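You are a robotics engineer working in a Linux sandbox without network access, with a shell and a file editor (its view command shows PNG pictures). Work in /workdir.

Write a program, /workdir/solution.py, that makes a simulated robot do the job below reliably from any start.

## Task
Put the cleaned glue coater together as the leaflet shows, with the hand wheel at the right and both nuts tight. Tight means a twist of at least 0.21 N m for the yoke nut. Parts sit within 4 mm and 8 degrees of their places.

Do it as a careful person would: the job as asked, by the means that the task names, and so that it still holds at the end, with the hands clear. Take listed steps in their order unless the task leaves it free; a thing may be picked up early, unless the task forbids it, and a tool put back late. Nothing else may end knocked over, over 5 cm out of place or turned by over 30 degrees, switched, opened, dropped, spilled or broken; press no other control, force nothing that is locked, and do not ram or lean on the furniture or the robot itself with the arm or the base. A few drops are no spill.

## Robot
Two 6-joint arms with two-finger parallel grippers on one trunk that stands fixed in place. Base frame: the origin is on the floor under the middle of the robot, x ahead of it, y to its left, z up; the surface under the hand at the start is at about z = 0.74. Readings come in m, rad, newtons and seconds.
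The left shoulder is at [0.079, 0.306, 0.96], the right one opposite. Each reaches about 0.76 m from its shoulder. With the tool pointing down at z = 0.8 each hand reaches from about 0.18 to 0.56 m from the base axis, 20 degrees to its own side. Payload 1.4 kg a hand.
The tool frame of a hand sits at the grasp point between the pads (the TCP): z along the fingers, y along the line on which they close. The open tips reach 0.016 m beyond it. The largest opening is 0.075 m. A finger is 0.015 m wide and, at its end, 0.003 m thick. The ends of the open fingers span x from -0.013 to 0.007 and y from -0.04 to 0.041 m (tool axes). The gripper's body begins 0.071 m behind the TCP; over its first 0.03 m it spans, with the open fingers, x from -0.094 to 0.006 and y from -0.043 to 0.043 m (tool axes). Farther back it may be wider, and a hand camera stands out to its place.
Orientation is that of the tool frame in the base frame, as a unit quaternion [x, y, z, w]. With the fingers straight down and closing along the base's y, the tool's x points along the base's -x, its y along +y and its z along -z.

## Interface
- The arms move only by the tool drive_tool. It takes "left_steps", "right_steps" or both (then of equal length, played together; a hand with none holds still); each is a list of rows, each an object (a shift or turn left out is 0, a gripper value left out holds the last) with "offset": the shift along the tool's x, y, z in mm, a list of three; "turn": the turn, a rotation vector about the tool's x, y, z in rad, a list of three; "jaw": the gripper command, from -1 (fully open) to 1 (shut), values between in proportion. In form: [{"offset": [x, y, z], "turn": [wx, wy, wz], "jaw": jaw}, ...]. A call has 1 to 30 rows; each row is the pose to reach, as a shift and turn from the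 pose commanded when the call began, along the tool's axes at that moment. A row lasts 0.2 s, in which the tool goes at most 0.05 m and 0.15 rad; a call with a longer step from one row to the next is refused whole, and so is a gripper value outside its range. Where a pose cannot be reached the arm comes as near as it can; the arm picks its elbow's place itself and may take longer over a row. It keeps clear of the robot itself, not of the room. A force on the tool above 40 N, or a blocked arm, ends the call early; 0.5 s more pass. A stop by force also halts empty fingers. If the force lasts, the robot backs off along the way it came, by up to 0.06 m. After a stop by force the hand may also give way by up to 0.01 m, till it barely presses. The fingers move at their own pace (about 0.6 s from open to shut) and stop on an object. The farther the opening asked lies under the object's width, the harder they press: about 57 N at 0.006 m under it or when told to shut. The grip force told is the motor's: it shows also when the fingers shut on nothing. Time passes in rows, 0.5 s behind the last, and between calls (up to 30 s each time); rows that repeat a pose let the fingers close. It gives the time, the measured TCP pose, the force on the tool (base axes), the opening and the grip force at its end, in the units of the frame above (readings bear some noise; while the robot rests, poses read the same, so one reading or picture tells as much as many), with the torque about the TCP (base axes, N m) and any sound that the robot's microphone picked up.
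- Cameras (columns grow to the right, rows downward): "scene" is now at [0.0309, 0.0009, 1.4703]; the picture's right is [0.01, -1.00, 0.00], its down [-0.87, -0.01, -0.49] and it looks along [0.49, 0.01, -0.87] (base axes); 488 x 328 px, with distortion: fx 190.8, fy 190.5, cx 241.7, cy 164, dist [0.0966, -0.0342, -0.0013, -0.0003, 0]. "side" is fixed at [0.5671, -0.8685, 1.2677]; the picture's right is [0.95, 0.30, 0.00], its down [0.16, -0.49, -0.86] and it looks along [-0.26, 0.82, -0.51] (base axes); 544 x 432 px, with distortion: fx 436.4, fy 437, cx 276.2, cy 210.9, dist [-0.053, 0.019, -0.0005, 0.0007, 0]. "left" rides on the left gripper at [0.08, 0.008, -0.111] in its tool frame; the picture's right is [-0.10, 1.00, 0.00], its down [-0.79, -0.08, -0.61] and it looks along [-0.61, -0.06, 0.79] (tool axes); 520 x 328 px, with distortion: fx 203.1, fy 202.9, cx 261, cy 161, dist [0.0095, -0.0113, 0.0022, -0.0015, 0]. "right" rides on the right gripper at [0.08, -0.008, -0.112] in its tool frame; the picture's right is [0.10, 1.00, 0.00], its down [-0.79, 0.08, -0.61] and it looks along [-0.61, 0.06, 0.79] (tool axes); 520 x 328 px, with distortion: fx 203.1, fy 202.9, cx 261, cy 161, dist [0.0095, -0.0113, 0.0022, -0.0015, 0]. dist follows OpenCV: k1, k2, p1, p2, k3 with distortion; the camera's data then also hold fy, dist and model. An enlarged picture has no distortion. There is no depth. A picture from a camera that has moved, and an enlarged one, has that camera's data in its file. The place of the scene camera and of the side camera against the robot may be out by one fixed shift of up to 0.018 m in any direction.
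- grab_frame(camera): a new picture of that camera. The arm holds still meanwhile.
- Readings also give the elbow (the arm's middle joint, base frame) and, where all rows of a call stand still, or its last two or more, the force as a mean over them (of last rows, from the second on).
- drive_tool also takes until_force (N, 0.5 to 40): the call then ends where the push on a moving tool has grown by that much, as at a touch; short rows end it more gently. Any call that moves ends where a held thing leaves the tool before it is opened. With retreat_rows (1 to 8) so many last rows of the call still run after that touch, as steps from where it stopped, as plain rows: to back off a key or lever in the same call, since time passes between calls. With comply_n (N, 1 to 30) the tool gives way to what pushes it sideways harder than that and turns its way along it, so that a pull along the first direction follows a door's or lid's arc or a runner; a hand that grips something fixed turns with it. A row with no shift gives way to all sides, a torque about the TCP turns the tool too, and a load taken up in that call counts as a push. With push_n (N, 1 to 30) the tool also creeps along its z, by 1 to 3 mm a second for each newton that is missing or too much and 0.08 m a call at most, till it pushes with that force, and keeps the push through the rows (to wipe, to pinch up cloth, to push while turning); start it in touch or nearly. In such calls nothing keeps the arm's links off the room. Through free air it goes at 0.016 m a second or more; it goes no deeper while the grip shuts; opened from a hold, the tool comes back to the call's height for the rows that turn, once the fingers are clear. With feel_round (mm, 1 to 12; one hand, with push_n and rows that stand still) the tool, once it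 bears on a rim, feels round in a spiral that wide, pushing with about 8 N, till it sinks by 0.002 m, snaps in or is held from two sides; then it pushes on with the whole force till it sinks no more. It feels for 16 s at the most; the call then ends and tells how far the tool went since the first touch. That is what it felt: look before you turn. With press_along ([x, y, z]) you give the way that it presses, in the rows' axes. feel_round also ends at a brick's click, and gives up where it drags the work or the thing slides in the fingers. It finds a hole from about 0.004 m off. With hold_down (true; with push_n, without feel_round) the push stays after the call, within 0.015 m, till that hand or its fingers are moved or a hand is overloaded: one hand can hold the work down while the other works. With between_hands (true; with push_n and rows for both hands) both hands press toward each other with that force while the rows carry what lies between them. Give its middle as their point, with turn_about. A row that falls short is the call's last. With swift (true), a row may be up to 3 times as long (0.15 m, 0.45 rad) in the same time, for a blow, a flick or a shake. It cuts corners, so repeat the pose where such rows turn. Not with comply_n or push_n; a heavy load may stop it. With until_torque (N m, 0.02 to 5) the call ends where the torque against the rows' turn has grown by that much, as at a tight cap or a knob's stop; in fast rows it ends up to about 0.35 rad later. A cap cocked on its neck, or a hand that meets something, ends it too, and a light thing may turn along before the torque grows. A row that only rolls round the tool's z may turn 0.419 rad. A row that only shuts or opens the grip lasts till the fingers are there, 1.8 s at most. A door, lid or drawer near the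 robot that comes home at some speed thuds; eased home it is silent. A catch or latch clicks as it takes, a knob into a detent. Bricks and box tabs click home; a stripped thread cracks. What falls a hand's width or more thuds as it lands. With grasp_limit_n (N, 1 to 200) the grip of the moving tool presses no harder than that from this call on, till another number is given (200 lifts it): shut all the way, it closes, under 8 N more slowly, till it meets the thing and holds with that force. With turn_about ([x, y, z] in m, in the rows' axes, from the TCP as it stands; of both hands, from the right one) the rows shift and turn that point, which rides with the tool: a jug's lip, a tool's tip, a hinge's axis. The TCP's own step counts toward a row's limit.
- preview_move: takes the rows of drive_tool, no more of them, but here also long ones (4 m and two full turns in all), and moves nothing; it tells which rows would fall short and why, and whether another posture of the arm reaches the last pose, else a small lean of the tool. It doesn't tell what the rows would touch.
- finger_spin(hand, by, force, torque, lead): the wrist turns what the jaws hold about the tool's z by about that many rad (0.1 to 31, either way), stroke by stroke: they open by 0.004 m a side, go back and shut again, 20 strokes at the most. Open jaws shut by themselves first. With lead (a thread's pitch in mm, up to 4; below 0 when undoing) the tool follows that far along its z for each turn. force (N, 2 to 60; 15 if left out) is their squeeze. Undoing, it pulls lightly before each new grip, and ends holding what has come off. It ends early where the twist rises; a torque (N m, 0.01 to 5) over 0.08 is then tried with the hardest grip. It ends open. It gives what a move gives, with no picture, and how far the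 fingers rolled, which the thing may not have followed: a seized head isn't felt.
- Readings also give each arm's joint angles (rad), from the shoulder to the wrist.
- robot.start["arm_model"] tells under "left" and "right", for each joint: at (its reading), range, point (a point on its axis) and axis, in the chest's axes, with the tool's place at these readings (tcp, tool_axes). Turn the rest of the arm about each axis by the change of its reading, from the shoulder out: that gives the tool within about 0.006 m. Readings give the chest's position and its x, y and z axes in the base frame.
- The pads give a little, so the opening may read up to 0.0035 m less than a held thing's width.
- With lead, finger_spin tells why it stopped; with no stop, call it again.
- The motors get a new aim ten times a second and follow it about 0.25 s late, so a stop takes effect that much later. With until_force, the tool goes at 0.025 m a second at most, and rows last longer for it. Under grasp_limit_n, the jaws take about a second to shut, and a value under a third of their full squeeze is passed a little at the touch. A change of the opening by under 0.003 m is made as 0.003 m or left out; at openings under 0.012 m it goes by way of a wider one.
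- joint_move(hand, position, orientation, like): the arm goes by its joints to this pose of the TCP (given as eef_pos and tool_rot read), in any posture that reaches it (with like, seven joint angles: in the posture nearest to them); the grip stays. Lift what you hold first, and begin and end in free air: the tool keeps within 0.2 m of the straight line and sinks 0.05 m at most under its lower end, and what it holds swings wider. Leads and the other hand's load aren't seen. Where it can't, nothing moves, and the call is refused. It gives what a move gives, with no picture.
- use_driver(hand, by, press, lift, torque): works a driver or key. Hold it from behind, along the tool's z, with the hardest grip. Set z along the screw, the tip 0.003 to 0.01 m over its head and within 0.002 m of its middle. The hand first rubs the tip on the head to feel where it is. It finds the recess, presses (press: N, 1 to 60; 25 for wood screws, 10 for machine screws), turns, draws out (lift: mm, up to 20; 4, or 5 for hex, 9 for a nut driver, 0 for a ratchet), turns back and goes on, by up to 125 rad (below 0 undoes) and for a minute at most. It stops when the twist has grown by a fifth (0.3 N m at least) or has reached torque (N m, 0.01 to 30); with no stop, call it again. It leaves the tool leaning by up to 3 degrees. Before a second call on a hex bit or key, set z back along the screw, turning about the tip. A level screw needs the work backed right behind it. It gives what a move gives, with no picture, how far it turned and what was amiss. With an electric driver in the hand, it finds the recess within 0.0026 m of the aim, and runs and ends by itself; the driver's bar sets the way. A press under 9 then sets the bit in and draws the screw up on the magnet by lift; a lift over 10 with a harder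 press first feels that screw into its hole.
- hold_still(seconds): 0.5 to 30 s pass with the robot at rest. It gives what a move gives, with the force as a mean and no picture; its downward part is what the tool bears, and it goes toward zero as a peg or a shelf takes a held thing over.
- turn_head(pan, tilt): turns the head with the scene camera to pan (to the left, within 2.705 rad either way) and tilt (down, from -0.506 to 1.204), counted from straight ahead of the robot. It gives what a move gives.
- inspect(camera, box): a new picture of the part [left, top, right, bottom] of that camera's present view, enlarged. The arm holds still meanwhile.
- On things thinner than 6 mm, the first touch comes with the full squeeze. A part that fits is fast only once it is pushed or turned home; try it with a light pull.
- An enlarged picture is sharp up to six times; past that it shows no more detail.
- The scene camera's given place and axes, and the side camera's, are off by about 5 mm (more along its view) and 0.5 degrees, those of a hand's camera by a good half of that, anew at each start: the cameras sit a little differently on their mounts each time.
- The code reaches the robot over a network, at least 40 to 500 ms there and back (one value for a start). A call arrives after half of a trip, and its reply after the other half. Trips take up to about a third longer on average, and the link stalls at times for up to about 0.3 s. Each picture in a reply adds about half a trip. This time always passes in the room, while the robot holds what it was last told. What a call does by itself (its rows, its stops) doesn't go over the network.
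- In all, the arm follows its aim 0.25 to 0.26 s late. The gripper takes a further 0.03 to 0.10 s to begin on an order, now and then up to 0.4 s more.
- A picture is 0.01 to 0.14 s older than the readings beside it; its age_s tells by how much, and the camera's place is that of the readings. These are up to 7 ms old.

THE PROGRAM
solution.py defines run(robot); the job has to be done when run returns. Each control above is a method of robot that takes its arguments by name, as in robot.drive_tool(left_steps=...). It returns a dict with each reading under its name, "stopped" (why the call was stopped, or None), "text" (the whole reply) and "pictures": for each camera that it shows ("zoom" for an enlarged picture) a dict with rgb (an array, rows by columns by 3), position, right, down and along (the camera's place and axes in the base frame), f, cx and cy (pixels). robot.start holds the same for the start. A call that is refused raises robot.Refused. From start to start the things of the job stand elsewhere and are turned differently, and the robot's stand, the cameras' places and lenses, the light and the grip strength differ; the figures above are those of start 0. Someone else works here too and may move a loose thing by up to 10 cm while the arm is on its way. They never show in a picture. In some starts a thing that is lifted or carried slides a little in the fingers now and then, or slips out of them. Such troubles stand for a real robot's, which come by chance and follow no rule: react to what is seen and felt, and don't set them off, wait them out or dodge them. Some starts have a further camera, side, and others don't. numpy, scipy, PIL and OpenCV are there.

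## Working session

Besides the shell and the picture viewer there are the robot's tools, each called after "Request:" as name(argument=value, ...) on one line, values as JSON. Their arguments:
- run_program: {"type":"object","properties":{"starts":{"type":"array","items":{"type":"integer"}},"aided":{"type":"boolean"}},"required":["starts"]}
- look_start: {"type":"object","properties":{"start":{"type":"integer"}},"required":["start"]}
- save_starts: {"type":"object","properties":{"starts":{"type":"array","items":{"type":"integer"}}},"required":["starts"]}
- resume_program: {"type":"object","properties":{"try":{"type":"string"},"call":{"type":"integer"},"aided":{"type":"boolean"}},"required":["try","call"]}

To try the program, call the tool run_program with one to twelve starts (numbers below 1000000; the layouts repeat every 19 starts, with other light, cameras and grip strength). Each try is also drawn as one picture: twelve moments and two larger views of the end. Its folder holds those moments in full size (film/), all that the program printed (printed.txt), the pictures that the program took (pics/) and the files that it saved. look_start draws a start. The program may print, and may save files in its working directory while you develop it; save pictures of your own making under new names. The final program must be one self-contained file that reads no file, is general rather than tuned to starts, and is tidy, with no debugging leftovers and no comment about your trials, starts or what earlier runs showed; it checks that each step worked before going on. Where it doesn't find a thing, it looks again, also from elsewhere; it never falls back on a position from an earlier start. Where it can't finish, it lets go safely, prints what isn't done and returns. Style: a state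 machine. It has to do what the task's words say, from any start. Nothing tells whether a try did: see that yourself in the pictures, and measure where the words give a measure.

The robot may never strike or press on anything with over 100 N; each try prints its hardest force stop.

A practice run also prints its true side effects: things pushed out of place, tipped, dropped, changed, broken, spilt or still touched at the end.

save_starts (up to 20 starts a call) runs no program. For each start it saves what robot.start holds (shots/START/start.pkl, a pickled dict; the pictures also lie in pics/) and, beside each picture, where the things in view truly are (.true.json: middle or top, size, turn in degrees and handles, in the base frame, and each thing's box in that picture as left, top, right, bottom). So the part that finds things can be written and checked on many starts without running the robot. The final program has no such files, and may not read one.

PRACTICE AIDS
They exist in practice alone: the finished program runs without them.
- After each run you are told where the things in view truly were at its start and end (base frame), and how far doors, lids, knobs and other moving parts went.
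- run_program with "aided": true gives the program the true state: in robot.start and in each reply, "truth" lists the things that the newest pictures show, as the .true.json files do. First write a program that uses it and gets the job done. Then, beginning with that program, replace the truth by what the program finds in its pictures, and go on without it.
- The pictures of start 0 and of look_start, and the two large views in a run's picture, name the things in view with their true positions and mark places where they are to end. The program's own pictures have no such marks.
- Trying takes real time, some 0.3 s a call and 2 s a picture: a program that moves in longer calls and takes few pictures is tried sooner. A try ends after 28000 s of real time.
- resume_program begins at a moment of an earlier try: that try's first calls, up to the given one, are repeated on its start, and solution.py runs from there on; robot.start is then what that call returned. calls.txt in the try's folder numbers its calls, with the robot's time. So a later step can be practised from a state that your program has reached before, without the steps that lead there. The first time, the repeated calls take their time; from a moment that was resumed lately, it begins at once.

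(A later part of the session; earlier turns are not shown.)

```bash
cd /workdir; cat src/d_reach.py; cat src/g_measure.py
```

```text
# ---------------------------------------------------------------- the arms' reach

HANDS = ("right", "left")
LIMITS = np.array([(-2.583, 3.019), (-1.536, 2.059), (0.035, 3.054), (-1.536, 1.536), (0.035, 3.107),
                   (-2.059, 2.059)])
UPPER_ARM, FOREARM, CRANK, WRIST = 0.264, np.hypot(0.245, 0.06), np.arctan2(0.06, 0.245), 0.074
TO_WRIST = np.array([-0.044, 0, -0.1663])
FLANGE = turn(EY, np.pi / 2) @ pose(-TO_WRIST)


class Linkage:
    """An arm's joints and links, with the errors that its camera has revealed.

    error holds everywhere; drift is the motion that makes up for what is left of
    it near the posture from which the frame was last seen.
    """

    SPREAD = np.r_[[12 * MM] * 3, [1.5 * DEG] * 3, [1.8 * DEG] * 6,
                   np.array([0.06, 0.1, 0.4, 1.2]) * DEG, [1.5 * MM] * 3, [0.35 * DEG] * 3]

    def __init__(self, hand):
        self.side = 1.0 if hand == "right" else -1.0
        self.shoulder = np.array([0.06, -0.3 * self.side, 0.96])
        self.error = np.zeros(len(self.SPREAD))
        self.drift = np.eye(4)
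        self.sightings = []

    def links(self, q):
        s, q = self.side, np.moveaxis(q, -1, 0)
        steps = (hinge(self.shoulder, 2, s * q[0]), hinge(0.02 * EX, 1, q[1]),
                 hinge(UPPER_ARM * EZ, 1, q[2] - np.pi / 2), hinge((0.245, 0, 0.06), 1, q[3]),
                 hinge(WRIST * EX, 2, s * (np.pi / 2 - q[4])), hinge(0 * EX, 0, s * q[5]), FLANGE)
        return list(itertools.accumulate(steps, np.matmul))

    def read_tool(self, q):
        """The tool pose that the robot reads at these joint angles."""
        return self.links(q)[-1]

    def read_joints(self, T):
        """The joint angles at which the robot reads a tool pose, or a stack of them."""
        R = T[..., :3, :3]
        x, y, z = np.moveaxis(T[..., :3, 3] + R @ TO_WRIST - self.shoulder, -1, 0)
        bearing = np.arctan2(y, x)
        c, s = np.cos(bearing)[..., None], np.sin(bearing)[..., None]
        out, across = c * R[..., 0, :] + s * R[..., 1, :], c * R[..., 1, :] - s * R[..., 0, :]
        pitch = np.arctan2(-R[..., 2, 2], out[..., 2])
        u, v = np.hypot(x, y) - 0.02 - WRIST * np.cos(pitch), z + WRIST * np.sin(pitch)
        bend = (u * u + v * v - UPPER_ARM ** 2 - FOREARM ** 2) / (2 * UPPER_ARM * FOREARM)
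        bend = np.where(bend < 1, np.arccos(np.clip(bend, -1, 1)), 1 - bend)
        lift = np.arctan2(u, v) - np.arctan2(FOREARM * np.sin(bend), UPPER_ARM + FOREARM * np.cos(bend))
        return np.stack([self.side * bearing, lift, bend + CRANK, pitch - lift - bend - CRANK + np.pi / 2,
                         np.pi / 2 - self.side * np.arcsin(np.clip(across[..., 2], -1, 1)),
                         self.side * np.arctan2(across[..., 0], across[..., 1])], -1)

    @staticmethod
    def _slip(q, error):
        """How far the links stand from their readings: offsets, and sag under their weight."""
        fore = q[..., 1] + q[..., 2] - np.pi / 2
        hand = fore + q[..., 3]
        wrist = (1.1 + 0.5 * np.sin(q[..., 4])) * np.cos(hand)
        elbow = 5.3 * np.cos(fore - CRANK) + wrist
        loads = np.stack([0 * hand, 8.6 * np.sin(q[..., 1]) + elbow - 7.5, elbow - 5.8, wrist - 0.6,
                          0.5 * np.sin(hand) * np.cos(q[..., 4]), 0 * hand], -1)
        return error[6:12] + loads * np.r_[0, error[12:16], 0]

    def _ends(self, error):
        base = shifted(about(self.shoulder, rot(error[3:6])), error[:3])
        return self.drift @ base, nudged(np.eye(4), error[16:])

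    def tool(self, q, error=None):
        """Where the tool truly is at these joint readings."""
        error = self.error if error is None else error
        base, tip = self._ends(error)
        return base @ self.read_tool(q + self._slip(q, error)) @ tip

    def joints(self, T):
        """The joint readings that truly bring the tool to a pose, or to a stack of them."""
        base, tip = self._ends(self.error)
        q = self.read_joints(inv(base) @ T @ inv(tip))
        return q - self._slip(q - self.error[6:12], self.error)

    @staticmethod
    def slack(q):
        """How far joint angles stay from the limits and from a straight elbow (rad)."""
        room = np.minimum(q - LIMITS[:, 0], LIMITS[:, 1] - q).min(-1)
        return np.minimum(room, (q[..., 2] - CRANK - 0.12) / 2)

    def jacobian(self, q, point):
        """Motion of a point on the tool, and the tool's turn, for each joint's turn."""
        links, s = self.links(q), self.side
        axes = [T[:3, :3] @ a for T, a in zip(links, (s * EZ, EY, EY, EY, -s * EZ, s * EX))]
        return np.array([np.r_[np.cross(a, point - T[:3, 3]), a] for a, T in zip(axes, links)]).T

    def balls(self, q):
        """Centres of balls of 45 mm radius that cover the forearm and wrist, for a stack of angles."""
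        fore = q[:, 1] + q[:, 2] - np.pi / 2
        hand = fore + q[:, 3]
        elbow = np.c_[0.02 + UPPER_ARM * np.sin(q[:, 1]), UPPER_ARM * np.cos(q[:, 1])]
        along = FOREARM * np.c_[np.cos(fore - CRANK), -np.sin(fore - CRANK)]
        wrist = elbow + along + WRIST * np.c_[np.cos(hand), -np.sin(hand)]
        flat = np.stack([elbow + k * along for k in (0, 0.25, 0.5, 0.75, 1)]
                        + [wrist, wrist + 0.06 * np.c_[np.sin(hand), np.cos(hand)]], 1)
        bearing = self.side * q[:, :1]
        local = np.stack([flat[..., 0] * np.cos(bearing), flat[..., 0] * np.sin(bearing), flat[..., 1]], -1)
        return self.shoulder + self.error[:3] + local

    def off_body(self, q):
        """How far the arm stays from the room that the robot keeps free round its body."""
        corners, balls = gripper_corners(self.read_tool(q), WIDEST), self.balls(q) - self.error[:3]
        room = []
        for points, radius in ((corners, 0.0), (balls, 0.04)):
            x, y, z = np.moveaxis(points, -1, 0)
            deck = np.hypot(np.maximum(x - 0.16, 0), np.maximum(z - 0.865, 0))
            room.append(np.minimum(deck, np.hypot(x + 0.043, y) - 0.03).min(1) - radius)
        return np.minimum(*room) - 0.018

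    def sensitivity(self, q):
        """How the tool's true pose changes with each error, in units of its spread."""
        here = self.tool(q)
        return np.array([step_between(here, self.tool(q, self.error + step)) / 0.01
                         for step in np.diag(self.SPREAD) * 0.01]).T

    def learn(self, q, T, spread):
        """Takes in that the tool was seen at T, with this covariance, at these readings."""
        spread = spread + np.diag(np.r_[[0.5 * MM] * 3, [0.1 * DEG] * 3] ** 2)
        self.sightings.append([q, T, np.linalg.inv(spread), self.sensitivity(q)])
        for _ in range(4):
            information, pull = np.eye(len(self.error)), -self.error / self.SPREAD
            for joints, seen, firmness, slopes in self.sightings:
                miss = step_between(self.tool(joints), seen)
                trust = firmness / (1 + miss @ firmness @ miss / 30)
                information += slopes.T @ trust @ slopes
                pull += slopes.T @ trust @ miss
            self.error = self.error + np.linalg.solve(information, pull) * self.SPREAD


# ---------------------------------------------------------------- the bench

TABLE_Z = 0.74
MAT_HEIGHT = 9 * MM
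MAT = Shape([box(-167.5, 167.5, -155, 155, 0, 9)], spacing=6)
PEGS = Shape([lathe(((9, 3), (17, 3)), (109, 50 * s), 6) for s in SIDES]).skin(3 * MM)


class Thing:
    """A part on the bench, in a hand or in its seat."""

    def __init__(self, kind, T):
        self.kind, self.T = kind, T
        self.seat, self.inspected = None, False

    @property
    def cloud(self):
        return apply(self.T, self.kind.cloud)

    @property
    def place(self):
        return self.T[:3, 3]


class Seat:
    """A part's place in the frame and the way down into it (heights above the seat, mm).

    The part starts down at clear, meets its guides at mouth, and is let go at one
    of drops.  It is first lowered straight, up to pecks times.  Then it meets the
    guides leaning (degrees about x and y) and off to one side (mm along x and y),
    so that an edge catches on them as a shove (N) slides it to the middle.  On its
    way down it is pushed outward (N), past the collar of a roller below it.  The
    fingers then open by spare.
    """

    def __init__(self, kind, at, clear, mouth, drops, pecks, lean, aside, shove=2.5, outward=0, spare=9):
        self.kind, self.at = kind, pose(np.array(at) * MM)
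        self.clear, self.mouth, self.drops = clear * MM, mouth * MM, np.array(drops) * MM
        self.pecks, self.lean, self.aside, self.shove = pecks, np.array(lean) * DEG, np.array(aside) * MM, shove
        self.outward, self.spare = outward * np.sign(at[0]), spare * MM
        self.thing, self.tries = None, 0

    def off(self, T):
        """How far a pose (frame's axes) is from this seat; under 1 the part sits in it."""
        home = self.home(T)
        middle = np.vstack([np.diag(self.kind.shape.low), np.diag(self.kind.shape.high)])
        lifted = (apply(T, middle) - apply(home, middle))[:, 2].max() - (8.5 * MM if self.kind is NUT else 0)
        return max(lifted / (2.4 * MM), norm((T - home)[:2, 3]) / (3.4 * MM), angle_between(T, home) / (7 * DEG))

    def home(self, T):
        """The part's pose in this seat that looks right and is turned most like T (frame's axes)."""
        at = self.kind.nearest(self.at, T)
        if self.kind.axis is not None:
            at[:3, :3] = swing(T[:3, :3] @ self.kind.axis, at[:3, :3] @ self.kind.axis) @ T[:3, :3]
        return at


def leaflet_steps():
    """The seats in the order of the leaflet; those of one step are in one list."""
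    def pair(kind, z, *way, y=0, **more):
        return [Seat(kind, (POST_X * s, y * s, z), *way, **more) for s in SIDES]

    slot, groove = (1, (-4.5, 9), (3, -3)), (2, (0, 3), (-3, 0))
    return [[Seat(TROUGH, (0, 0, 25.2), 120, 4.2, (0,), 0, (-4, 2.5), (-3, -3), 2)],
            pair(LOWER, 36.1, 128, 95.9, (30, 50, 65, 78, 84), *slot),
            [Seat(STEEL, (0, 0, 43.8), 124, 5, (0, 3), *groove, spare=2.4)],
            pair(MIDDLE, 65.1, 112, 79.9, (0, 20, 35, 50, 65), *slot, outward=2),
            [Seat(RUBBER, (0, 0, 85.8), 82, 5, (0, 3), *groove)],
            pair(UPPER, 98.4, 70, 38.1, (0, 12, 22, 28), *slot, outward=2),
            pair(SLEEVE, 111.5, 40, 8.5, (0, 2), 4, (0, 12), (2.5, 0), 1),
            [Seat(YOKE, (0, 0, 127.8), 42, 26, (0, 6), 4, (0, 0), (1.5, 1.5), 1)],
            pair(NUT, 140, 34, 17.8, (8.5,), 6, (-8, 8), (2, 2), 1, y=STUD_Y),
            [Seat(FEED, (0, SOCKET_Y, 39), 45, 13.8, (0, 4), 1, (-6, 4), (-3, -3))]]


class Bench:
    """What is known of the table and the things on it."""

    def __init__(self, frame):
        self.frame = frame
        self.things = [frame]
        self.mats = []
        self.fixtures = self.reserved = np.zeros((0, 3))
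        self.front = np.array([1.0, 0.0, -0.2])
        self.handicaps = {}

    def loose(self, kind=None):
        return [t for t in self.things[1:] if not t.seat and kind in (None, t.kind)]

    def assembly(self):
        """The shapes of the frame and of the parts in their seats, with their poses in the frame."""
        return [(t.kind.shape, inv(self.frame.T) @ t.T) for t in self.things if t.seat or t is self.frame]

    def lacks(self, kind):
        """How many parts of a kind are not accounted for."""
        return 1 + (kind in SMALL_PARTS) - sum(t.kind is kind for t in self.things)

    def inside(self, points):
        """How far points lie behind the table's front edge."""
        return points[..., :2] @ self.front[:2] + self.front[2]

    def ground(self, points, swell=0.0):
        """Height of the table or mat under points."""
        height = np.full(np.shape(points)[:-1], TABLE_Z)
        for T in self.mats:
            local = (points[..., :2] - T[:2, 3]) @ T[:2, :2]
            height[np.all(np.abs(local) < MAT.high[:2] + swell, axis=-1)] = TABLE_Z + MAT_HEIGHT
        return height

    def height_of(self, kind, T):
        """How far a part would have to sink to touch the ground, or its stands."""
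        points = apply(T, kind.cloud[::max(1, len(kind.cloud) // 400)])
        local = apply(inv(self.frame.T), points)[:, :2]
        on_base = np.all((local > FRAME.shape.low[:2] + 4 * MM) & (local < FRAME.shape.high[:2] - 4 * MM), axis=1)
        ground = np.where(on_base, TABLE_Z + 14.5 * MM, self.ground(points, -1.5 * MM))
        return float((points[:, 2] - ground).min()) - kind.raised

    def in_frame(self, T):
        x, y, _ = apply(inv(self.frame.T), T[:3, 3])
        return abs(x) < 0.1 and abs(y) < 0.045

    def move_frame(self, T):
        motion = T @ inv(self.frame.T)
        for thing in self.things:
            if thing.seat or thing is self.frame:
                thing.T = motion @ thing.T

    def cloud(self, without=()):
        return np.vstack([self.fixtures] + [t.cloud for t in self.things if t not in without])

    def clearance(self, linkage, tools, gaps, cloud):
        """How far gripper and arm stay from the cloud, and the gripper from the ground."""
        corners = gripper_corners(tools, gaps)
        above = (corners[..., 2] - self.ground(corners, 3 * MM)).min(1)
        low, high = corners.min((0, 1)) - Field.FAR, corners.max((0, 1)) + Field.FAR
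        apart = gripper_clearance(tools, gaps, cloud[np.all((cloud > low) & (cloud < high), axis=1)])
        q = linkage.joints(tools)
        balls, apart = linkage.balls(q), np.minimum(apart, linkage.off_body(q))
        above = np.minimum(above, balls[..., 2].min(1) - TABLE_Z - 0.06)
        close = balls[..., 2] < cloud[:, 2].max(initial=0) + 0.07
        if close.any():
            room = np.full(close.shape, np.inf)
            room[close] = cKDTree(cloud[::5], balanced_tree=False).query(balls[close], distance_upper_bound=0.08)[0]
            apart = np.minimum(apart, room.min(1) - 0.05)
        return apart, above


# ---------------------------------------------------------------- measuring with a hand's camera

ALONE = np.eye(4)


def extent(shape, T):
    """The corners of the box round a placed shape."""
    return apply(T, box(*np.c_[shape.low, shape.high].ravel()))


def slid(view, shape, guesses, span, screens, grain=None):
    """Each guess and where it matches best up to span m sideways, the best first; and how fine that is."""
    scale = view.f / norm(view.eye - guesses[0][:3, 3])
    grain = max(grain or min(shape.radius / 22, 2 * MM), 1 / scale)
    outlines = view.outlines(round(scale * grain * 2) / 2)
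    matches = [(*outlines.best(view, shape, T, span, screens), T) for T in guesses]
    return [match[1:] for match in sorted(matches, key=lambda m: -m[0])], grain


def locate(view, shape, guesses, span, spread, screens=(), grain=None, tried=3):
    """The best fit of a shape that lies up to span m sideways from one of the guessed poses."""
    matches, grain = slid(view, shape, guesses, span, screens, grain)
    return max((fit([view], [(shape, ALONE)], T, spread, 3 * grain, screens) for T, _ in matches[:tried]),
               key=lambda f: f.score)


def grounded(bench, kind, T, eye):
    """The pose, moved along the ray from an eye, in which a part touches the table or a mat."""
    ray = unit(T[:3, 3] - eye)
    for share in (1, 1, 0.5):
        T = shifted(T, ray * share * bench.height_of(kind, T) / max(-ray[2], 0.2))
    return T


def identify(view, bench, kind, place, span, screens, tried=6):
    """The best fit of a part that lies in any stance, also on the edge of a mat, near a place."""
    around = place + np.c_[ring(min(kind.shape.radius + 0.3 * span, 0.06), 16), np.zeros(16)]
    rise, leans = (bench.ground(around) - TABLE_Z) / MAT_HEIGHT, [np.eye(3)]
    if 0 < rise.sum() < 16 and not kind.raised:
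        across = np.cross(unit(rise @ (around - place)), EZ)
        leans += [rot(across * share * min(MAT_HEIGHT / kind.shape.radius, 0.55)) for share in (0.45, 0.9)]
    guesses = [grounded(bench, kind, pose(place, lean) @ stance, view.eye)
               for lean, stance in itertools.product(leans, kind.stances)]
    matches, grain = slid(view, kind.shape, guesses, span, screens)
    tilt = min(0.1 * (1 if len(leans) > 1 else 0.3), 2 * MM / kind.shape.radius)
    known = prior((5 * MM, 5 * MM, 1.5 * MM), (tilt, tilt, 8 * DEG))
    starts = [grounded(bench, kind, pose(T[:3, 3], guess[:3, :3]), view.eye) for T, guess in matches[:tried]]
    return max((fit([view], [(kind.shape, ALONE)], T, known, 3 * grain, screens) for T in starts),
               key=lambda f: f.score)


def finger_shift(sights):
    """How far fingers, seen at several openings, stand from where the camera's stated place has them."""
    def settle(shift):
        for reach in np.array([2, 1.3, 0.9, 0.7, 0.7]) * MM:
            information, pull, score = np.eye(3) / (2.5 * MM) ** 2, -shift / (2.5 * MM) ** 2, 0.0
            for (view, gap), s in itertools.product(sights, SIDES):
                wide = reach * view.f / 0.14
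                edges = Edges(view, FINGER_ENDS[s], pose(shift + s * gap / 2 * EY), most=None)
                offsets, firm = edges.search(view, wide)
                firm = firm / (1 + (2 * offsets / wide) ** 2) ** 2
                offset = np.take_along_axis(offsets, firm.argmax(1)[:, None], 1)[:, 0]
                near_tip = FINGER_ENDS[s].points[edges.index, 2] > -33 * MM
                weight, slopes = edges.weight / 12 * firm.max(1) * edges.outline * near_tip, edges.rate
                information, pull = information + slopes.T * weight @ slopes, pull + slopes.T * weight @ offset
                score += weight.sum()
            shift = shift + np.linalg.solve(information, pull)
        return score, shift

    down = sights[0][0].T[:3, 1]
    starts = [(a * EY + b * down) * 2.2 * MM for a in range(-3, 4) for b in range(-2, 3, 2)]
    return max(map(settle, starts), key=lambda found: found[0])[1]


def find_mount(arm):
    """Measures where the camera sits on the gripper, by the outline of the fingers."""
    sights = []
    for opening in (20 * MM, 55 * MM):
        arm.set_jaws(opening)
        tips = box(-30, 6, -opening / MM / 2 - 8, opening / MM / 2 + 8, -20, 16) * MM
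        view = arm.look(apply(arm.tool, tips), 5 * MM)
        view.T, view.screens = arm.read_mount, []
        sights.append((view, opening))
    arm.mount = shifted(arm.read_mount, -finger_shift(sights))


def at_tool(spread, frame, tool):
    """The covariance of a tool pose that is known from a sight of the frame."""
    carry = np.eye(6)
    carry[:3, 3:] = np.cross(tool[:3, 3] - frame[:3, 3], np.eye(3))
    return carry @ (spread + np.diag(np.r_[[0.3 * MM] * 3, [0.08 * DEG] * 3] ** 2)) @ carry.T


def lookouts(arm, bench, count=160):
    """Safe postures of all sorts from which the hand's camera sees the whole frame."""
    random = np.random.default_rng(0)
    corners = extent(FRAME.shape, bench.frame.T)
    tree, middle = cKDTree(bench.cloud()[::4]), corners.mean(0)
    postures = []
    for q in random.uniform((-0.7, -0.2, 0.8, -0.2, 0.9, -1.8), (1.2, 1.1, 2.5, 1.45, 2.25, 1.8), (12000, 6)):
        tool = arm.linkage.read_tool(q)
        if not (0.84 < tool[2, 3] < 1.04 and 0.22 < tool[0, 3] < middle[0] and tool[2, 2] < -0.55
                and -0.45 < arm.linkage.side * tool[1, 3] < 0.1):
            continue
        arm.camera.T = tool @ arm.mount
        body = gripper_corners(tool[None], WIDEST)[0]
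        if (0.18 < norm(arm.camera.eye - middle) < 0.46 and body[:, 2].min() > TABLE_Z + 0.1
                and arm.camera.within(arm.camera.project(corners)[0], 0).mean() > 0.8
                and tree.query(body)[0].min() > 0.07
                and not PALM_SCREEN.hides(apply(inv(tool), middle[None]), arm.mount[:3, 3], 0.01)[0]):
            postures.append(q)
        if len(postures) == count:
            break
    return postures


def calibrate(arm, bench, sights=7):
    """Learns an arm's errors from sights of the frame out of the most telling postures."""
    frame, linkage = bench.frame.T, arm.linkage
    linkage.error, linkage.sightings = 0 * linkage.error, []
    postures = lookouts(arm, bench)
    gains = []
    for q in postures:
        slopes, tool = linkage.sensitivity(q), linkage.tool(q)
        gains.append(slopes.T @ np.linalg.solve(at_tool(np.diag([3e-7] * 3 + [3e-6] * 3), frame, tool), slopes))
    known = np.eye(len(linkage.error))
    for _ in range(min(sights + 6, len(postures))):
        seen = len(linkage.sightings)
        worth = np.linalg.slogdet(known + np.array(gains))[1]
        if seen < 2:
            worth += 300 * np.minimum([linkage.tool(q)[2, 3] for q in postures], 0.98)
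        q, gain = postures.pop(worth.argmax()), gains.pop(worth.argmax())
        try:
            arm.follow(arm.route(bench, q, 25 * MM if seen > 1 else 60 * MM))
        except NoWay:
            continue
        if arm.mount is arm.read_mount:
            find_mount(arm)
            arm.set_jaws(WIDEST)
        span = (0.055, 0.035, 0.025, 0.015)[min(seen, 3)]
        view = arm.look(extent(FRAME.shape, frame), span / 2)
        middle = apply(frame, 0.06 * EZ)
        ray = unit(middle - view.eye)
        guesses = [shifted(about(middle, rot(ray * roll * span * 0.8)) @ frame, ray * far * span * 0.35)
                   for roll in range(-2, 3) for far in (-1, 0, 1)]
        found = locate(view, FRAME.shape, guesses, span, prior(0.03, 0.1))
        found = max(found, fit([view], [(FRAME.shape, ALONE)], found.T, prior(0.03, 0.1), 10 * MM), key=lambda f: f.score)
        note("calibrate", arm.hand, seen, found.share, mm(step_between(frame, found.T)))
        if found.share > 0.42:
            tool = frame @ inv(found.T) @ arm.tool
            linkage.learn(arm.q, tool, at_tool(np.linalg.inv(found.information), frame, tool))
            known += gain
        if len(linkage.sightings) == sights:
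            return
    if len(linkage.sightings) < 4:
        raise Trouble(f"the {arm.hand} hand's camera does not find the frame")


def screens_near(bench, thing):
    """The known things near a thing, which may hide it."""
    near = [t for t in bench.things if t is not thing
            and norm(t.place - thing.place) < t.kind.shape.radius + thing.kind.shape.radius + 0.05]
    return [(t.kind.shape, t.T, 0.8 * MM) for t in near]


def sight_frame(arm, bench, views, spread):
    """Corrects the arm's pose and its views by where the frame shows; tells whether it showed."""
    views.append(arm.look(extent(FRAME.shape, bench.frame.T), 0))
    T, screens, fits = bench.frame.T, screens_near(bench, bench.frame), []
    bodies = [body for body in bench.assembly() if body[0] in (FRAME.shape, YOKE.shape)]
    screens = [s for s in screens if all(s[0] is not shape for shape, _ in bodies)]
    for wide in (spread, 3.5 * MM, 6 * MM):
        fits.append(fit(views, bodies, T, prior(wide, wide / 0.25), 3 * wide, screens))
        if fits[-1].share > 0.56:
            break
    found = max(fits, key=lambda f: f.score)
    note("frame", found.share, mm(step_between(T, found.T)))
    if found.share < 0.43:
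        return False
    motion = T @ inv(found.T)
    arm.linkage.drift = motion @ arm.linkage.drift
    for view in views:
        view.carry(motion)
    return True


def find_frame(arm, bench):
    """Measures the frame anew after it has been moved."""
    for attempt in range(3):
        view = arm.look(extent(FRAME.shape, bench.frame.T), 15 * MM)
        guesses = [bench.frame.T @ turn(EZ, a * 3 * DEG) for a in range(-3, 4)]
        found = locate(view, FRAME.shape, guesses, 25 * MM, prior((0.02, 0.02, 0.004), (0.01, 0.01, 0.1)),
                       screens_near(bench, bench.frame))
        note("find frame", found.share, mm(step_between(bench.frame.T, found.T)))
        if found.share > 0.45:
            return bench.move_frame(found.T)
        for q in lookouts(arm, bench, attempt + 1)[-1:]:
            arm.follow(arm.route(bench, q))
    raise Lost("the frame is not found")


def measure_loose(arm, bench, thing):
    """The pose of the thing in front of the open fingers."""
    kind, screens, known = thing.kind, screens_near(bench, thing), prior(4 * MM, 3 * DEG)
    views, bodies = [arm.look(extent(kind.shape, thing.T), 12 * MM)], [(kind.shape, ALONE)]
    if kind is not FRAME and bench.in_frame(thing.T) and sight_frame(arm, bench, views, 2 * MM):
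        found = fit(views[:1], bodies, thing.T, prior(1 * MM, 1.5 * DEG), 3 * MM, screens)
    else:
        found = max(locate(views[0], kind.shape, [thing.T], 12 * MM, known, screens),
                    fit(views[:1], bodies, thing.T, known, 8 * MM, screens), key=lambda f: f.score)
        if found.share < 0.52 and kind is not FRAME:
            other = recognise([arm.look(extent(kind.shape, thing.T), 35 * MM)], bench, thing, 35 * MM)
            found = other if other.share > found.share + 0.1 else found
    note("take", kind.name, found.share, mm(step_between(thing.T, found.T)))
    if found.share < 0.38:
        raise Lost(f"the {kind.name} is not where it was")
    return kind.nearest(found.T, thing.T)


def measure_grip(arm, bench, view, spread):
    """Fits the held part between the fingers, where it may have slid; tells whether it showed."""
    held, tool = arm.held, arm.tool
    held.T, shape, screens = arm.load, held.kind.shape, screens_near(bench, held)

    def loose(by):
        return prior((by, 0.4 * MM, by), (1.2 * DEG, by / 0.025, 1.2 * DEG), tool)

    found = fit([view], [(shape, ALONE)], held.T, loose(spread), 3 * spread, screens)
    if found.share < 0.62:
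        slid = [tool @ turn(EY, a * 7 * DEG) @ arm.grip for a in range(-3, 4)]
        other = locate(view, shape, slid, 8 * MM, loose(3 * MM), screens)
        if other.share > found.share + 0.06 and abs((inv(tool) @ other.T - arm.grip)[1, 3]) < 2 * MM:
            found = other
    note("grip", found.share, found.expected, mm(step_between(arm.grip, inv(tool) @ found.T)))
    if found.share > 0.4 and found.found > 150:
        arm.grip, held.T = inv(tool) @ found.T, found.T
    return found.share > 0.3


def find_in_seat(arm, bench, thing, seat):
    """Where a part that was let go in its seat shows from two or three sides, or None."""
    shape, frame = thing.kind.shape, bench.frame.T
    thing.T = frame @ seat.home(inv(frame) @ thing.T)
    guesses = [shifted(thing.T, h * EZ) for h in np.arange(0, seat.mouth + 8 * MM, 5 * MM)]
    views, best, screens = [], None, screens_near(bench, thing)
    for _ in tour(arm, bench, thing, 5):
        pair = [arm.look(extent(shape, thing.T), 10 * MM)]
        if not sight_frame(arm, bench, pair, 2 * MM):
            continue
        views.append(pair[0])
        if len(views) > 1:
            known = prior(3 * MM, 4 * DEG)
            best = fit(views, [(shape, ALONE)], thing.T, known, 6 * MM, screens)
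            if best.share < 0.6:
                views.append(pair[1])
                starts = [locate(view, shape, guesses, 4 * MM, known, screens).T for view in (views[0], *pair)]
                best = max([best] + [fit(views, [(shape, ALONE)], T, known, 3 * MM, screens) for T in starts],
                           key=lambda f: f.share * (f.found > 100))
            note("CHECK", thing.kind.name, best.share, best.expected, mm(step_between(inv(frame) @ thing.T, inv(frame) @ best.T)), seat.off(inv(frame) @ best.T))
            if len(views) > 3 or best.share > 0.45 and seat.off(inv(frame) @ best.T) < 1:
                break
    return best.T if best and best.share > 0.4 else None


def recognise(views, bench, thing, span):
    """The best fit of a loose part that may lie in another stance, up to span m from where it was."""
    kind, screens = thing.kind, screens_near(bench, thing)
    starts = [identify(view, bench, kind, thing.place, span, screens).T for view in views] + [thing.T]
    found = max((fit(views, [(kind.shape, ALONE)], T, prior(4 * MM, 3 * DEG), 6 * MM, screens) for T in starts),
                key=lambda f: f.score if f.found > 100 else -np.inf)
    note("recognise", kind.name, found.share, found.found, mm(step_between(thing.T, kind.nearest(found.T, thing.T))))
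    return found


def tour(arm, bench, thing, count):
    """Takes the hand's camera to one vantage on a thing after the other."""
    for tool in itertools.islice(vantages(arm, bench, thing), count):
        try:
            arm.travel(bench, tool)
        except NoWay:
            continue
        yield


def vantages(arm, bench, thing):
    """Safe tool poses from which the hand's camera sees a thing, the best first and then unlike ones."""
    axes = np.array([rot(EZ * bearing) @ rot(EY * (np.pi - tilt)) @ rot(EZ * roll)
                     for bearing in np.arange(-120, 121, 30) * DEG for tilt in np.arange(5, 70, 15) * DEG
                     for roll in np.arange(-90, 91, 30) * DEG])
    tools = np.concatenate([backed(np.array([pose(thing.place, R) for R in axes]), d) for d in (0.08, 0.13, 0.2)])
    tools = tools[arm.linkage.slack(arm.linkage.joints(tools)) > 0.12]
    if len(tools):
        apart, above = bench.clearance(arm.linkage, tools, WIDEST, bench.cloud())
        tools = tools[np.minimum(apart, above) > 0.023]
    eyes = (tools @ arm.mount)[:, :3, 3]
    points = thing.cloud[::max(1, len(thing.cloud) // 40)]
    others = [(shape, inv(T)) for shape, T, _ in screens_near(bench, thing)]
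    merit = -2 * np.linalg.norm(eyes - thing.place, axis=1)
    for k, eye in enumerate(eyes):
        hidden = [shape.hides(apply(back, points), apply(back, eye)) for shape, back in others]
        merit[k] -= np.mean(np.any(hidden, axis=0))
    ways = unit(eyes - thing.place)
    while np.isfinite(merit).any():
        best = merit.argmax()
        merit[ways @ ways[best] > np.cos(20 * DEG)] = -np.inf
        merit -= 0.6 * np.maximum(ways @ ways[best], 0.4)
        yield tools[best]
```

```bash
cd /workdir; cat src/e_plan.py
```

```text
# ---------------------------------------------------------------- choosing grips

STAND_OFF = 55 * MM
LIFT = 30 * MM
LEG_COST = 1.6
STROKE_OPENING = 46 * MM
STROKE_STEP = 7.5 * DEG


def ease(slack):
    """Worth of a posture with so much slack in its tightest joint."""
    return np.where(slack > 0.04, -4 * np.maximum(0.28 - slack, 0), -np.inf)


def roominess(apart, above):
    """Worth of so much room to other things and to the ground."""
    worth = -np.maximum(9 * MM - apart, 0) / (6 * MM) - np.maximum(4.5 * MM - above, 0) / (4 * MM)
    worth -= np.maximum(2 * MM - apart, 0) / (1 * MM)
    return np.where((apart > 0.6 * MM) & (above > 2.4 * MM), worth, -np.inf)


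def outlook(tools):
    """Worth of the hand camera's view, which should come from above."""
    down = tools[:, 2, :3] @ unit((0.08, 0, -0.111))
    return -1.8 * np.maximum(0.72 - down, 0)


class Station:
    """A pose of a part, and what each grip of each arm is worth there.

    scores (arm, look-alike pose, grip) start from the reach alone and fall as
    they are checked against the things around.
    """

    def __init__(self, bench, linkages, kind, T, cloud, grips=None):
        self.bench, self.linkages, self.kind, self.T, self.cloud = bench, linkages, kind, T, cloud
        self.grips = grips or kind.grips
        self.lift = LIFT
        if kind is not FRAME and bench.in_frame(T):
            self.lift = max(bench.frame.place[2] + (STUD_TOP + 12) * MM - kind.lowest(T), LIFT)
        self.poses = T @ kind.alike
        self.scores = np.full((len(linkages), len(kind.alike), len(self.grips.G)), -np.inf, np.float32)
        self.checked = np.zeros(self.scores.shape, bool)
        alike, grip = np.nonzero(self._off_the_ground())
        tools = self.poses[alike] @ self.grips.G[grip]
        for arm, linkage in enumerate(linkages):
            slack, live = np.full(len(tools), np.inf), np.arange(len(tools))
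            for move in self.moves():
                slack[live] = np.minimum(slack[live], linkage.slack(linkage.joints(move(tools[live]))))
                live = live[slack[live] > 0]
            self.scores[arm, alike, grip] = ease(slack) + outlook(tools)

    def moves(self):
        return (lambda T: T, lambda T: backed(T, STAND_OFF), lambda T: shifted(T, self.lift * EZ))

    def _off_the_ground(self):
        up = np.einsum("sj,njk->snk", self.poses[:, 2], self.grips.G)
        fingers = (up[..., :3] @ (FINGER_CORNERS * (1, 0, 1)).T
                   - np.abs(up[..., 1:2]) * (FINGER_CORNERS[:, 1] + self.grips.opening[:, None] / 2))
        lowest = up[..., 3] + np.minimum(fingers.min(2), (up[..., :3] @ PALM_CORNERS.T).min(2))
        return lowest > self.bench.ground(self.T[None, :3, 3], -40 * MM)[0] + 2 * MM

    def best(self):
        return self.scores.max(1)

    def tool(self, arm, grip):
        alike = self.scores[arm, :, grip].argmax()
        return self.poses[alike] @ self.grips.G[grip]

    def check(self, arm, grips):
        """Checks each grip's best look-alike pose; tells whether the first was checked before."""
        alike = self.scores[arm][:, grips].argmax(0)
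        fresh = ~self.checked[arm, alike, grips] & np.isfinite(self.scores[arm, alike, grips])
        alike, chosen = alike[fresh], grips[fresh]
        if len(chosen):
            self.scores[arm, alike, chosen] += self.room(arm, self.poses[alike] @ self.grips.G[chosen], chosen)
            self.checked[arm, alike, chosen] = True
        return not fresh[0]

    def _along(self, arm, ways, gaps):
        """Worth of the least room over several poses of each candidate."""
        worth = np.zeros(len(gaps))
        for tools in ways:
            live = np.isfinite(worth)
            if live.any():
                room = self.bench.clearance(self.linkages[arm], tools[live], gaps[live], self.cloud)
                worth[live] = np.minimum(worth[live], roominess(*room))
        return worth

    def room(self, arm, tools, grips):
        ways = [tools, backed(tools, 20 * MM), backed(tools, STAND_OFF)]
        ways += [shifted(tools, h * EZ) for h in np.arange(self.lift, 10 * MM, -25 * MM)]
        return self._along(arm, ways, self.grips.opening[grips])


class SeatStation(Station):
    """A seat in the frame; the part may be let go some way above it."""

    def __init__(self, bench, linkages, seat, cloud):
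        self.seat = seat
        self.drop = {}
        super().__init__(bench, linkages, seat.kind, bench.frame.T @ seat.at, cloud)

    def moves(self):
        seat = self.seat
        return (lambda T: shifted(T, seat.clear * EZ), lambda T: shifted(T, seat.drops[-1] * EZ),
                lambda T: backed(shifted(T, seat.drops[-1] * EZ), STAND_OFF))

    def _off_the_ground(self):
        return np.ones(self.scores.shape[1:], bool)

    def room(self, arm, tools, grips):
        seat, width = self.seat, self.grips.width[grips]
        heights = np.arange(seat.drops[-1], seat.clear + 10 * MM, 15 * MM)
        way_down = self._along(arm, [shifted(tools, h * EZ) for h in heights], width)
        worth = np.full((len(seat.drops), len(tools)), -np.inf)
        live = np.isfinite(way_down)
        for k, drop in reversed(list(enumerate(seat.drops))):
            low = shifted(tools[live], drop * EZ)
            room = self._along(arm, [backed(low, b) for b in (0, 20 * MM, STAND_OFF)], width[live] + seat.spare)
            room[self.linkages[arm].slack(self.linkages[arm].joints(low)) < 0.04] = -np.inf
            worth[k, live] = np.minimum(room, way_down[live]) - 0.5 * (k / len(seat.drops)) ** 2
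            worth[k] -= 1.2 * bool(drop and seat.outward)
            live &= np.isfinite(worth[k])
        for tool, k in zip(tools, worth.argmax(0)):
            self.drop[tool.round(5).tobytes()] = seat.drops[k]
        return worth.max(0)

    def drop_for(self, tool):
        return self.drop[tool.round(5).tobytes()]


class Leg:
    """One carry: an arm takes a part at one station and leaves it at the next."""

    def __init__(self, arm, grip, start, goal):
        self.arm, self.grip, self.start, self.goal = arm, grip, start, goal
        self.take, self.leave = start.tool(arm, grip), goal.tool(arm, grip)
        self.width, self.opening = start.grips.width[grip], start.grips.opening[grip]

    def shun(self, bench, kind):
        """Makes this grip, and those like it, worth less from now on."""
        grips = kind.grips
        alike = np.einsum("nij,ij->n", grips.G[:, :3, :3], grips.G[self.grip, :3, :3]) > 1 + 2 * np.cos(22 * DEG)
        handicap = bench.handicaps.setdefault(kind, np.zeros((len(HANDS), len(grips.G)), np.float32))
        handicap[self.arm, alike & (grips.width == self.width)] += 0.7


def chain(start, goals, rests, count, floor=-np.inf):
    """The best way from start to one of the goals in so many legs, and its worth."""
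    worth = start.grips.worth.astype(np.float32)
    layers = [[start]] + [rests] * (count - 1) + [goals]
    tables = {id(layer): np.array([s.best().ravel() for s in layer]) for layer in layers}
    each = np.tile(worth, len(start.linkages)) - np.ravel(start.bench.handicaps.get(start.kind, 0))
    for _ in range(400):
        values, holds = [np.zeros(1, np.float32)], []
        for before, after in zip(layers, layers[1:]):
            live = np.isfinite(values[-1])
            holds.append((values[-1][live, None] + tables[id(before)][live]).max(0, initial=-np.inf) + each)
            values.append((holds[-1] + tables[id(after)]).max(1) - LEG_COST)
        at, total = int(values[-1].argmax()), float(values[-1].max())
        if not total > floor:
            break
        legs, sound = [], True
        for k in reversed(range(count)):
            options = holds[k] + tables[id(layers[k + 1])][at]
            choice = int(options.argmax())
            arm, grip = divmod(choice, len(worth))
            came = int((values[k] + tables[id(layers[k])][:, choice]).argmax())
            rivals = options.reshape(-1, len(worth))[arm]
            batch = np.argsort(-rivals, kind="stable")[:min(60, np.isfinite(rivals).sum())]
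            ends = ((layers[k], came), (layers[k + 1], at))
            legs.insert(0, Leg(arm, grip, *(layer[i] for layer, i in ends)))
            for layer, i in ends:
                sound &= layer[i].check(arm, batch)
                tables[id(layer)][i] = layer[i].best().ravel()
            at = came
        if sound:
            return legs, total
    return None, -np.inf


def free_spots(bench, thing, others, count=9):
    """Level places, clear of the other points, where a part can be set down and gripped anew."""
    x, y = np.meshgrid(np.arange(0.22, 0.58, 0.02), np.arange(-0.5, 0.64, 0.02))
    spots = np.c_[x.ravel(), y.ravel(), 0 * x.ravel()]
    size = min(thing.kind.shape.radius, 0.035)
    height = bench.ground(spots, size + 10 * MM)
    level = height == bench.ground(spots, -size - 10 * MM)
    spots[:, 2] = height
    room = cKDTree(others[::4, :2]).query(spots[:, :2])[0] - size
    merit = np.where(level & (room > 0.025) & (bench.inside(spots) > 0.04), np.minimum(room, 0.08), -np.inf)
    merit -= 0.15 * np.hypot(spots[:, 0] - 0.36, spots[:, 1] - bench.frame.place[1])
    chosen = []
    while len(chosen) < count and np.isfinite(merit.max()):
        chosen.append(spots[merit.argmax()])
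        merit[np.linalg.norm(spots - chosen[-1], axis=1) < 0.09] = -np.inf
    return chosen


def rest_poses(bench, thing):
    """Poses in which a part can lie at the free spots."""
    others = np.vstack([bench.cloud([thing]), bench.reserved])
    kind, cloud, spots = thing.kind, cKDTree(others[::3]), free_spots(bench, thing, others)
    poses = []
    for T, spot in itertools.product(kind.stances[::2], spots):
        T = shifted(T, spot - kind.lowest(T) * EZ)
        points = apply(T, kind.cloud[::8])
        if (np.all(bench.ground(points, 6 * MM) <= spot[2]) and bench.inside(points).min() > -0.02
                and cloud.query(points)[0].min() > 15 * MM):
            poses.append(T)
    return poses


def plan(bench, linkages, thing, seats):
    """The legs that bring a part into one of the seats, or None."""
    cloud = bench.cloud([thing])
    start = Station(bench, linkages, thing.kind, thing.T, cloud)
    goals = [SeatStation(bench, linkages, seat, cloud) for seat in seats]
    legs, worth = chain(start, goals, [], 1)
    rests = None
    for count in (2, 3):
        if worth < -count * LEG_COST - 1.0:
            if rests is None:
                rests = [Station(bench, linkages, thing.kind, T, cloud) for T in rest_poses(bench, thing)]
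            if rests:
                other, other_worth = chain(start, goals, rests, count, worth)
                if other:
                    legs, worth = other, other_worth
    return legs, worth


def plan_aside(bench, linkages, thing):
    """The leg that takes a part to a free spot, or None."""
    cloud = bench.cloud([thing])
    rests = [Station(bench, linkages, thing.kind, T, cloud) for T in rest_poses(bench, thing)]
    return chain(Station(bench, linkages, thing.kind, thing.T, cloud), rests, [], 1)[0] if rests else None


def plan_release(bench, linkage, thing, grip, opening):
    """A pose in which a part can be set down as it is held, and that of the tool there; or None."""
    held = types.SimpleNamespace(G=inv(grip)[None], opening=np.array([opening]))
    cloud, best, merit = bench.cloud([thing]), None, -np.inf
    for T in rest_poses(bench, thing):
        rest = Station(bench, [linkage], thing.kind, T, cloud, held)
        while rest.best().max() > merit and not rest.check(0, np.array([0])):
            pass
        if rest.best().max() > merit:
            best, merit = (T, rest.tool(0, 0)), rest.best().max()
    return best


def plan_rake(bench, linkages, thing):
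    """The arm, the tool pose with a fingertip on a part's top, and the shift that drags it nearer; or None."""
    cloud, points = bench.cloud([thing]), thing.cloud
    tree, top = cKDTree(cloud[::3]), points[points[:, 2] > points[:, 2].max() - 2.5 * MM]
    arm = int(np.argmin([norm(thing.place - linkage.shoulder) for linkage in linkages]))
    linkage, drag, gain = linkages[arm], None, 6 * MM
    inward = unit((linkage.shoulder - thing.place) * (1, 1, 0))
    for angle in np.array([0, -20, 20, -40, 40]) * DEG:
        for length in np.arange(8, 61, 4) * MM:
            moved = points[::6] + length * rot(EZ * angle) @ inward
            if (bench.ground(moved, 3 * MM).max() > points[:, 2].min() + 5 * MM
                    or tree.query(moved)[0].min() < min(8 * MM, tree.query(points[::6])[0].min() - MM)):
                break
            if length * np.cos(angle) ** 3 > gain:
                drag, gain = length * rot(EZ * angle) @ inward, length * np.cos(angle) ** 3
    if drag is None:
        return None
    tools = np.array([turn(EZ, np.arctan2(-inward[1], -inward[0]) + yaw) @ turn(EY, np.pi - tilt) @ turn(EZ, roll)
                      for yaw in np.arange(-30, 31, 15) * DEG for tilt in np.arange(20, 71, 2.5) * DEG
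                      for roll in np.arange(-100, 101, 10) * DEG])
    corners = gripper_corners(tools, 0.0)
    tips = corners[np.arange(len(tools)), corners[..., 2].argmin(1)]
    tools = shifted(tools, top.mean(0) - 4 * MM * unit(drag) - tips)[np.linalg.norm(tips, axis=1) < 25 * MM]
    worth = np.zeros(len(tools))
    for shift in (0 * drag, drag, 20 * MM * EZ):
        moved = shifted(tools, shift)
        apart, above = bench.clearance(linkage, moved, 0.0, cloud)
        worth += roominess(apart, above - 3 * MM) + ease(linkage.slack(linkage.joints(moved)) + 0.04)
    return (arm, tools[worth.argmax()], drag) if np.isfinite(worth.max(initial=-np.inf)) else None


def swept(T, goal):
    """Points of the frame's base on its way to another place."""
    base = FRAME.cloud[FRAME.cloud[:, 2] < 6 * MM][::3]
    return np.vstack([apply(blend(T, goal, share), base) for share in np.linspace(0, 1, 9)])


def berth(bench):
    """The best place in both arms' reach to which the frame can slide without meeting a mat."""
    T = bench.frame.T
    corners = box(*np.c_[FRAME.shape.low, FRAME.shape.high].ravel())[::2]
    edge = np.linspace(corners[[0, 1, 3, 2]], corners[[1, 3, 2, 0]], 12).reshape(-1, 3)
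    near = [cKDTree(t.cloud[::6, :2]) for t in bench.things[1:] if abs(t.place[1] - T[1, 3]) < 0.3]
    best, merit = T, -np.inf
    for shift in itertools.product(np.arange(0, -0.26, -0.01), np.arange(-0.1, 0.11, 0.01), [0]):
        goal = shifted(T, shift)
        way = apply(T, edge) + np.linspace(0.15, 1, 7)[:, None, None] * shift
        room = sum(np.all(bench.ground(way, swell) == TABLE_Z) for swell in (4 * MM, 12 * MM, 20 * MM))
        worth = 0.012 * room - abs(goal[0, 3] - 0.39) - 0.25 * abs(goal[1, 3] - 0.03) - 0.1 * abs(shift[1])
        if room and bench.inside(way[-1]).min() > 0.012 and worth > merit:
            worth -= 0.025 * sum(tree.query(way[..., :2])[0].min() < 21 * MM for tree in near)
            if worth > merit:
                best, merit = goal, worth
    return best


def plan_pull(bench, linkages, goal):
    """The leg that slides the frame to a place, or None."""
    ends = [Station(bench, linkages, FRAME, T, bench.cloud([bench.frame])) for T in (bench.frame.T, goal)]
    way = unit(goal[:3, 3] - bench.frame.place)
    lever = (FRAME.grips.G[:, :3, 3] - (0, -18 * MM, 0)) @ goal[:3, :3].T
    ends[0].scores += 10 * lever @ way - 20 * np.abs(lever @ np.cross(EZ, way))
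    legs = chain(ends[0], ends[1:], [], 1)[0]
    return legs and legs[0]


def plan_strokes(bench, linkages, seat):
    """The arm and the row of tool poses, turning clockwise about a nut's stud, that make the best stroke."""
    cloud, angles = bench.cloud([seat.thing]), np.arange(2 * np.pi, -2 * np.pi, -STROKE_STEP)
    spins, best, merit = bench.frame.T @ seat.at @ hinge(3 * MM * EZ, 2, angles), None, 0.0
    for tilt, (arm, linkage) in itertools.product(np.arange(-20, 51, 10) * DEG, enumerate(linkages)):
        tools = spins @ turn(EY, np.pi - tilt) @ pose((1.5 * MM, 0, -10 * MM - 2 * MM * abs(np.sin(tilt))))
        q = linkage.joints(tools)
        good = np.minimum(linkage.slack(q), linkage.slack(linkage.joints(backed(tools, 40 * MM)))) > 0.07
        if good.any():
            good[good] = bench.clearance(linkage, tools[good], STROKE_OPENING, cloud)[0] > 1.5 * MM
        good[1:] &= np.abs(np.diff(q, axis=0)).max(1) < 0.3
        for first, last in np.flatnonzero(np.diff(np.r_[0, good, 0])).reshape(-1, 2):
            count = min(last - first, 21)
            worth = (count - 3) * np.cos(tilt) ** 4
            if worth > merit:
                start = (first + last - count) // 2
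                best, merit = (arm, tools[start:start + count]), worth
    return best
```

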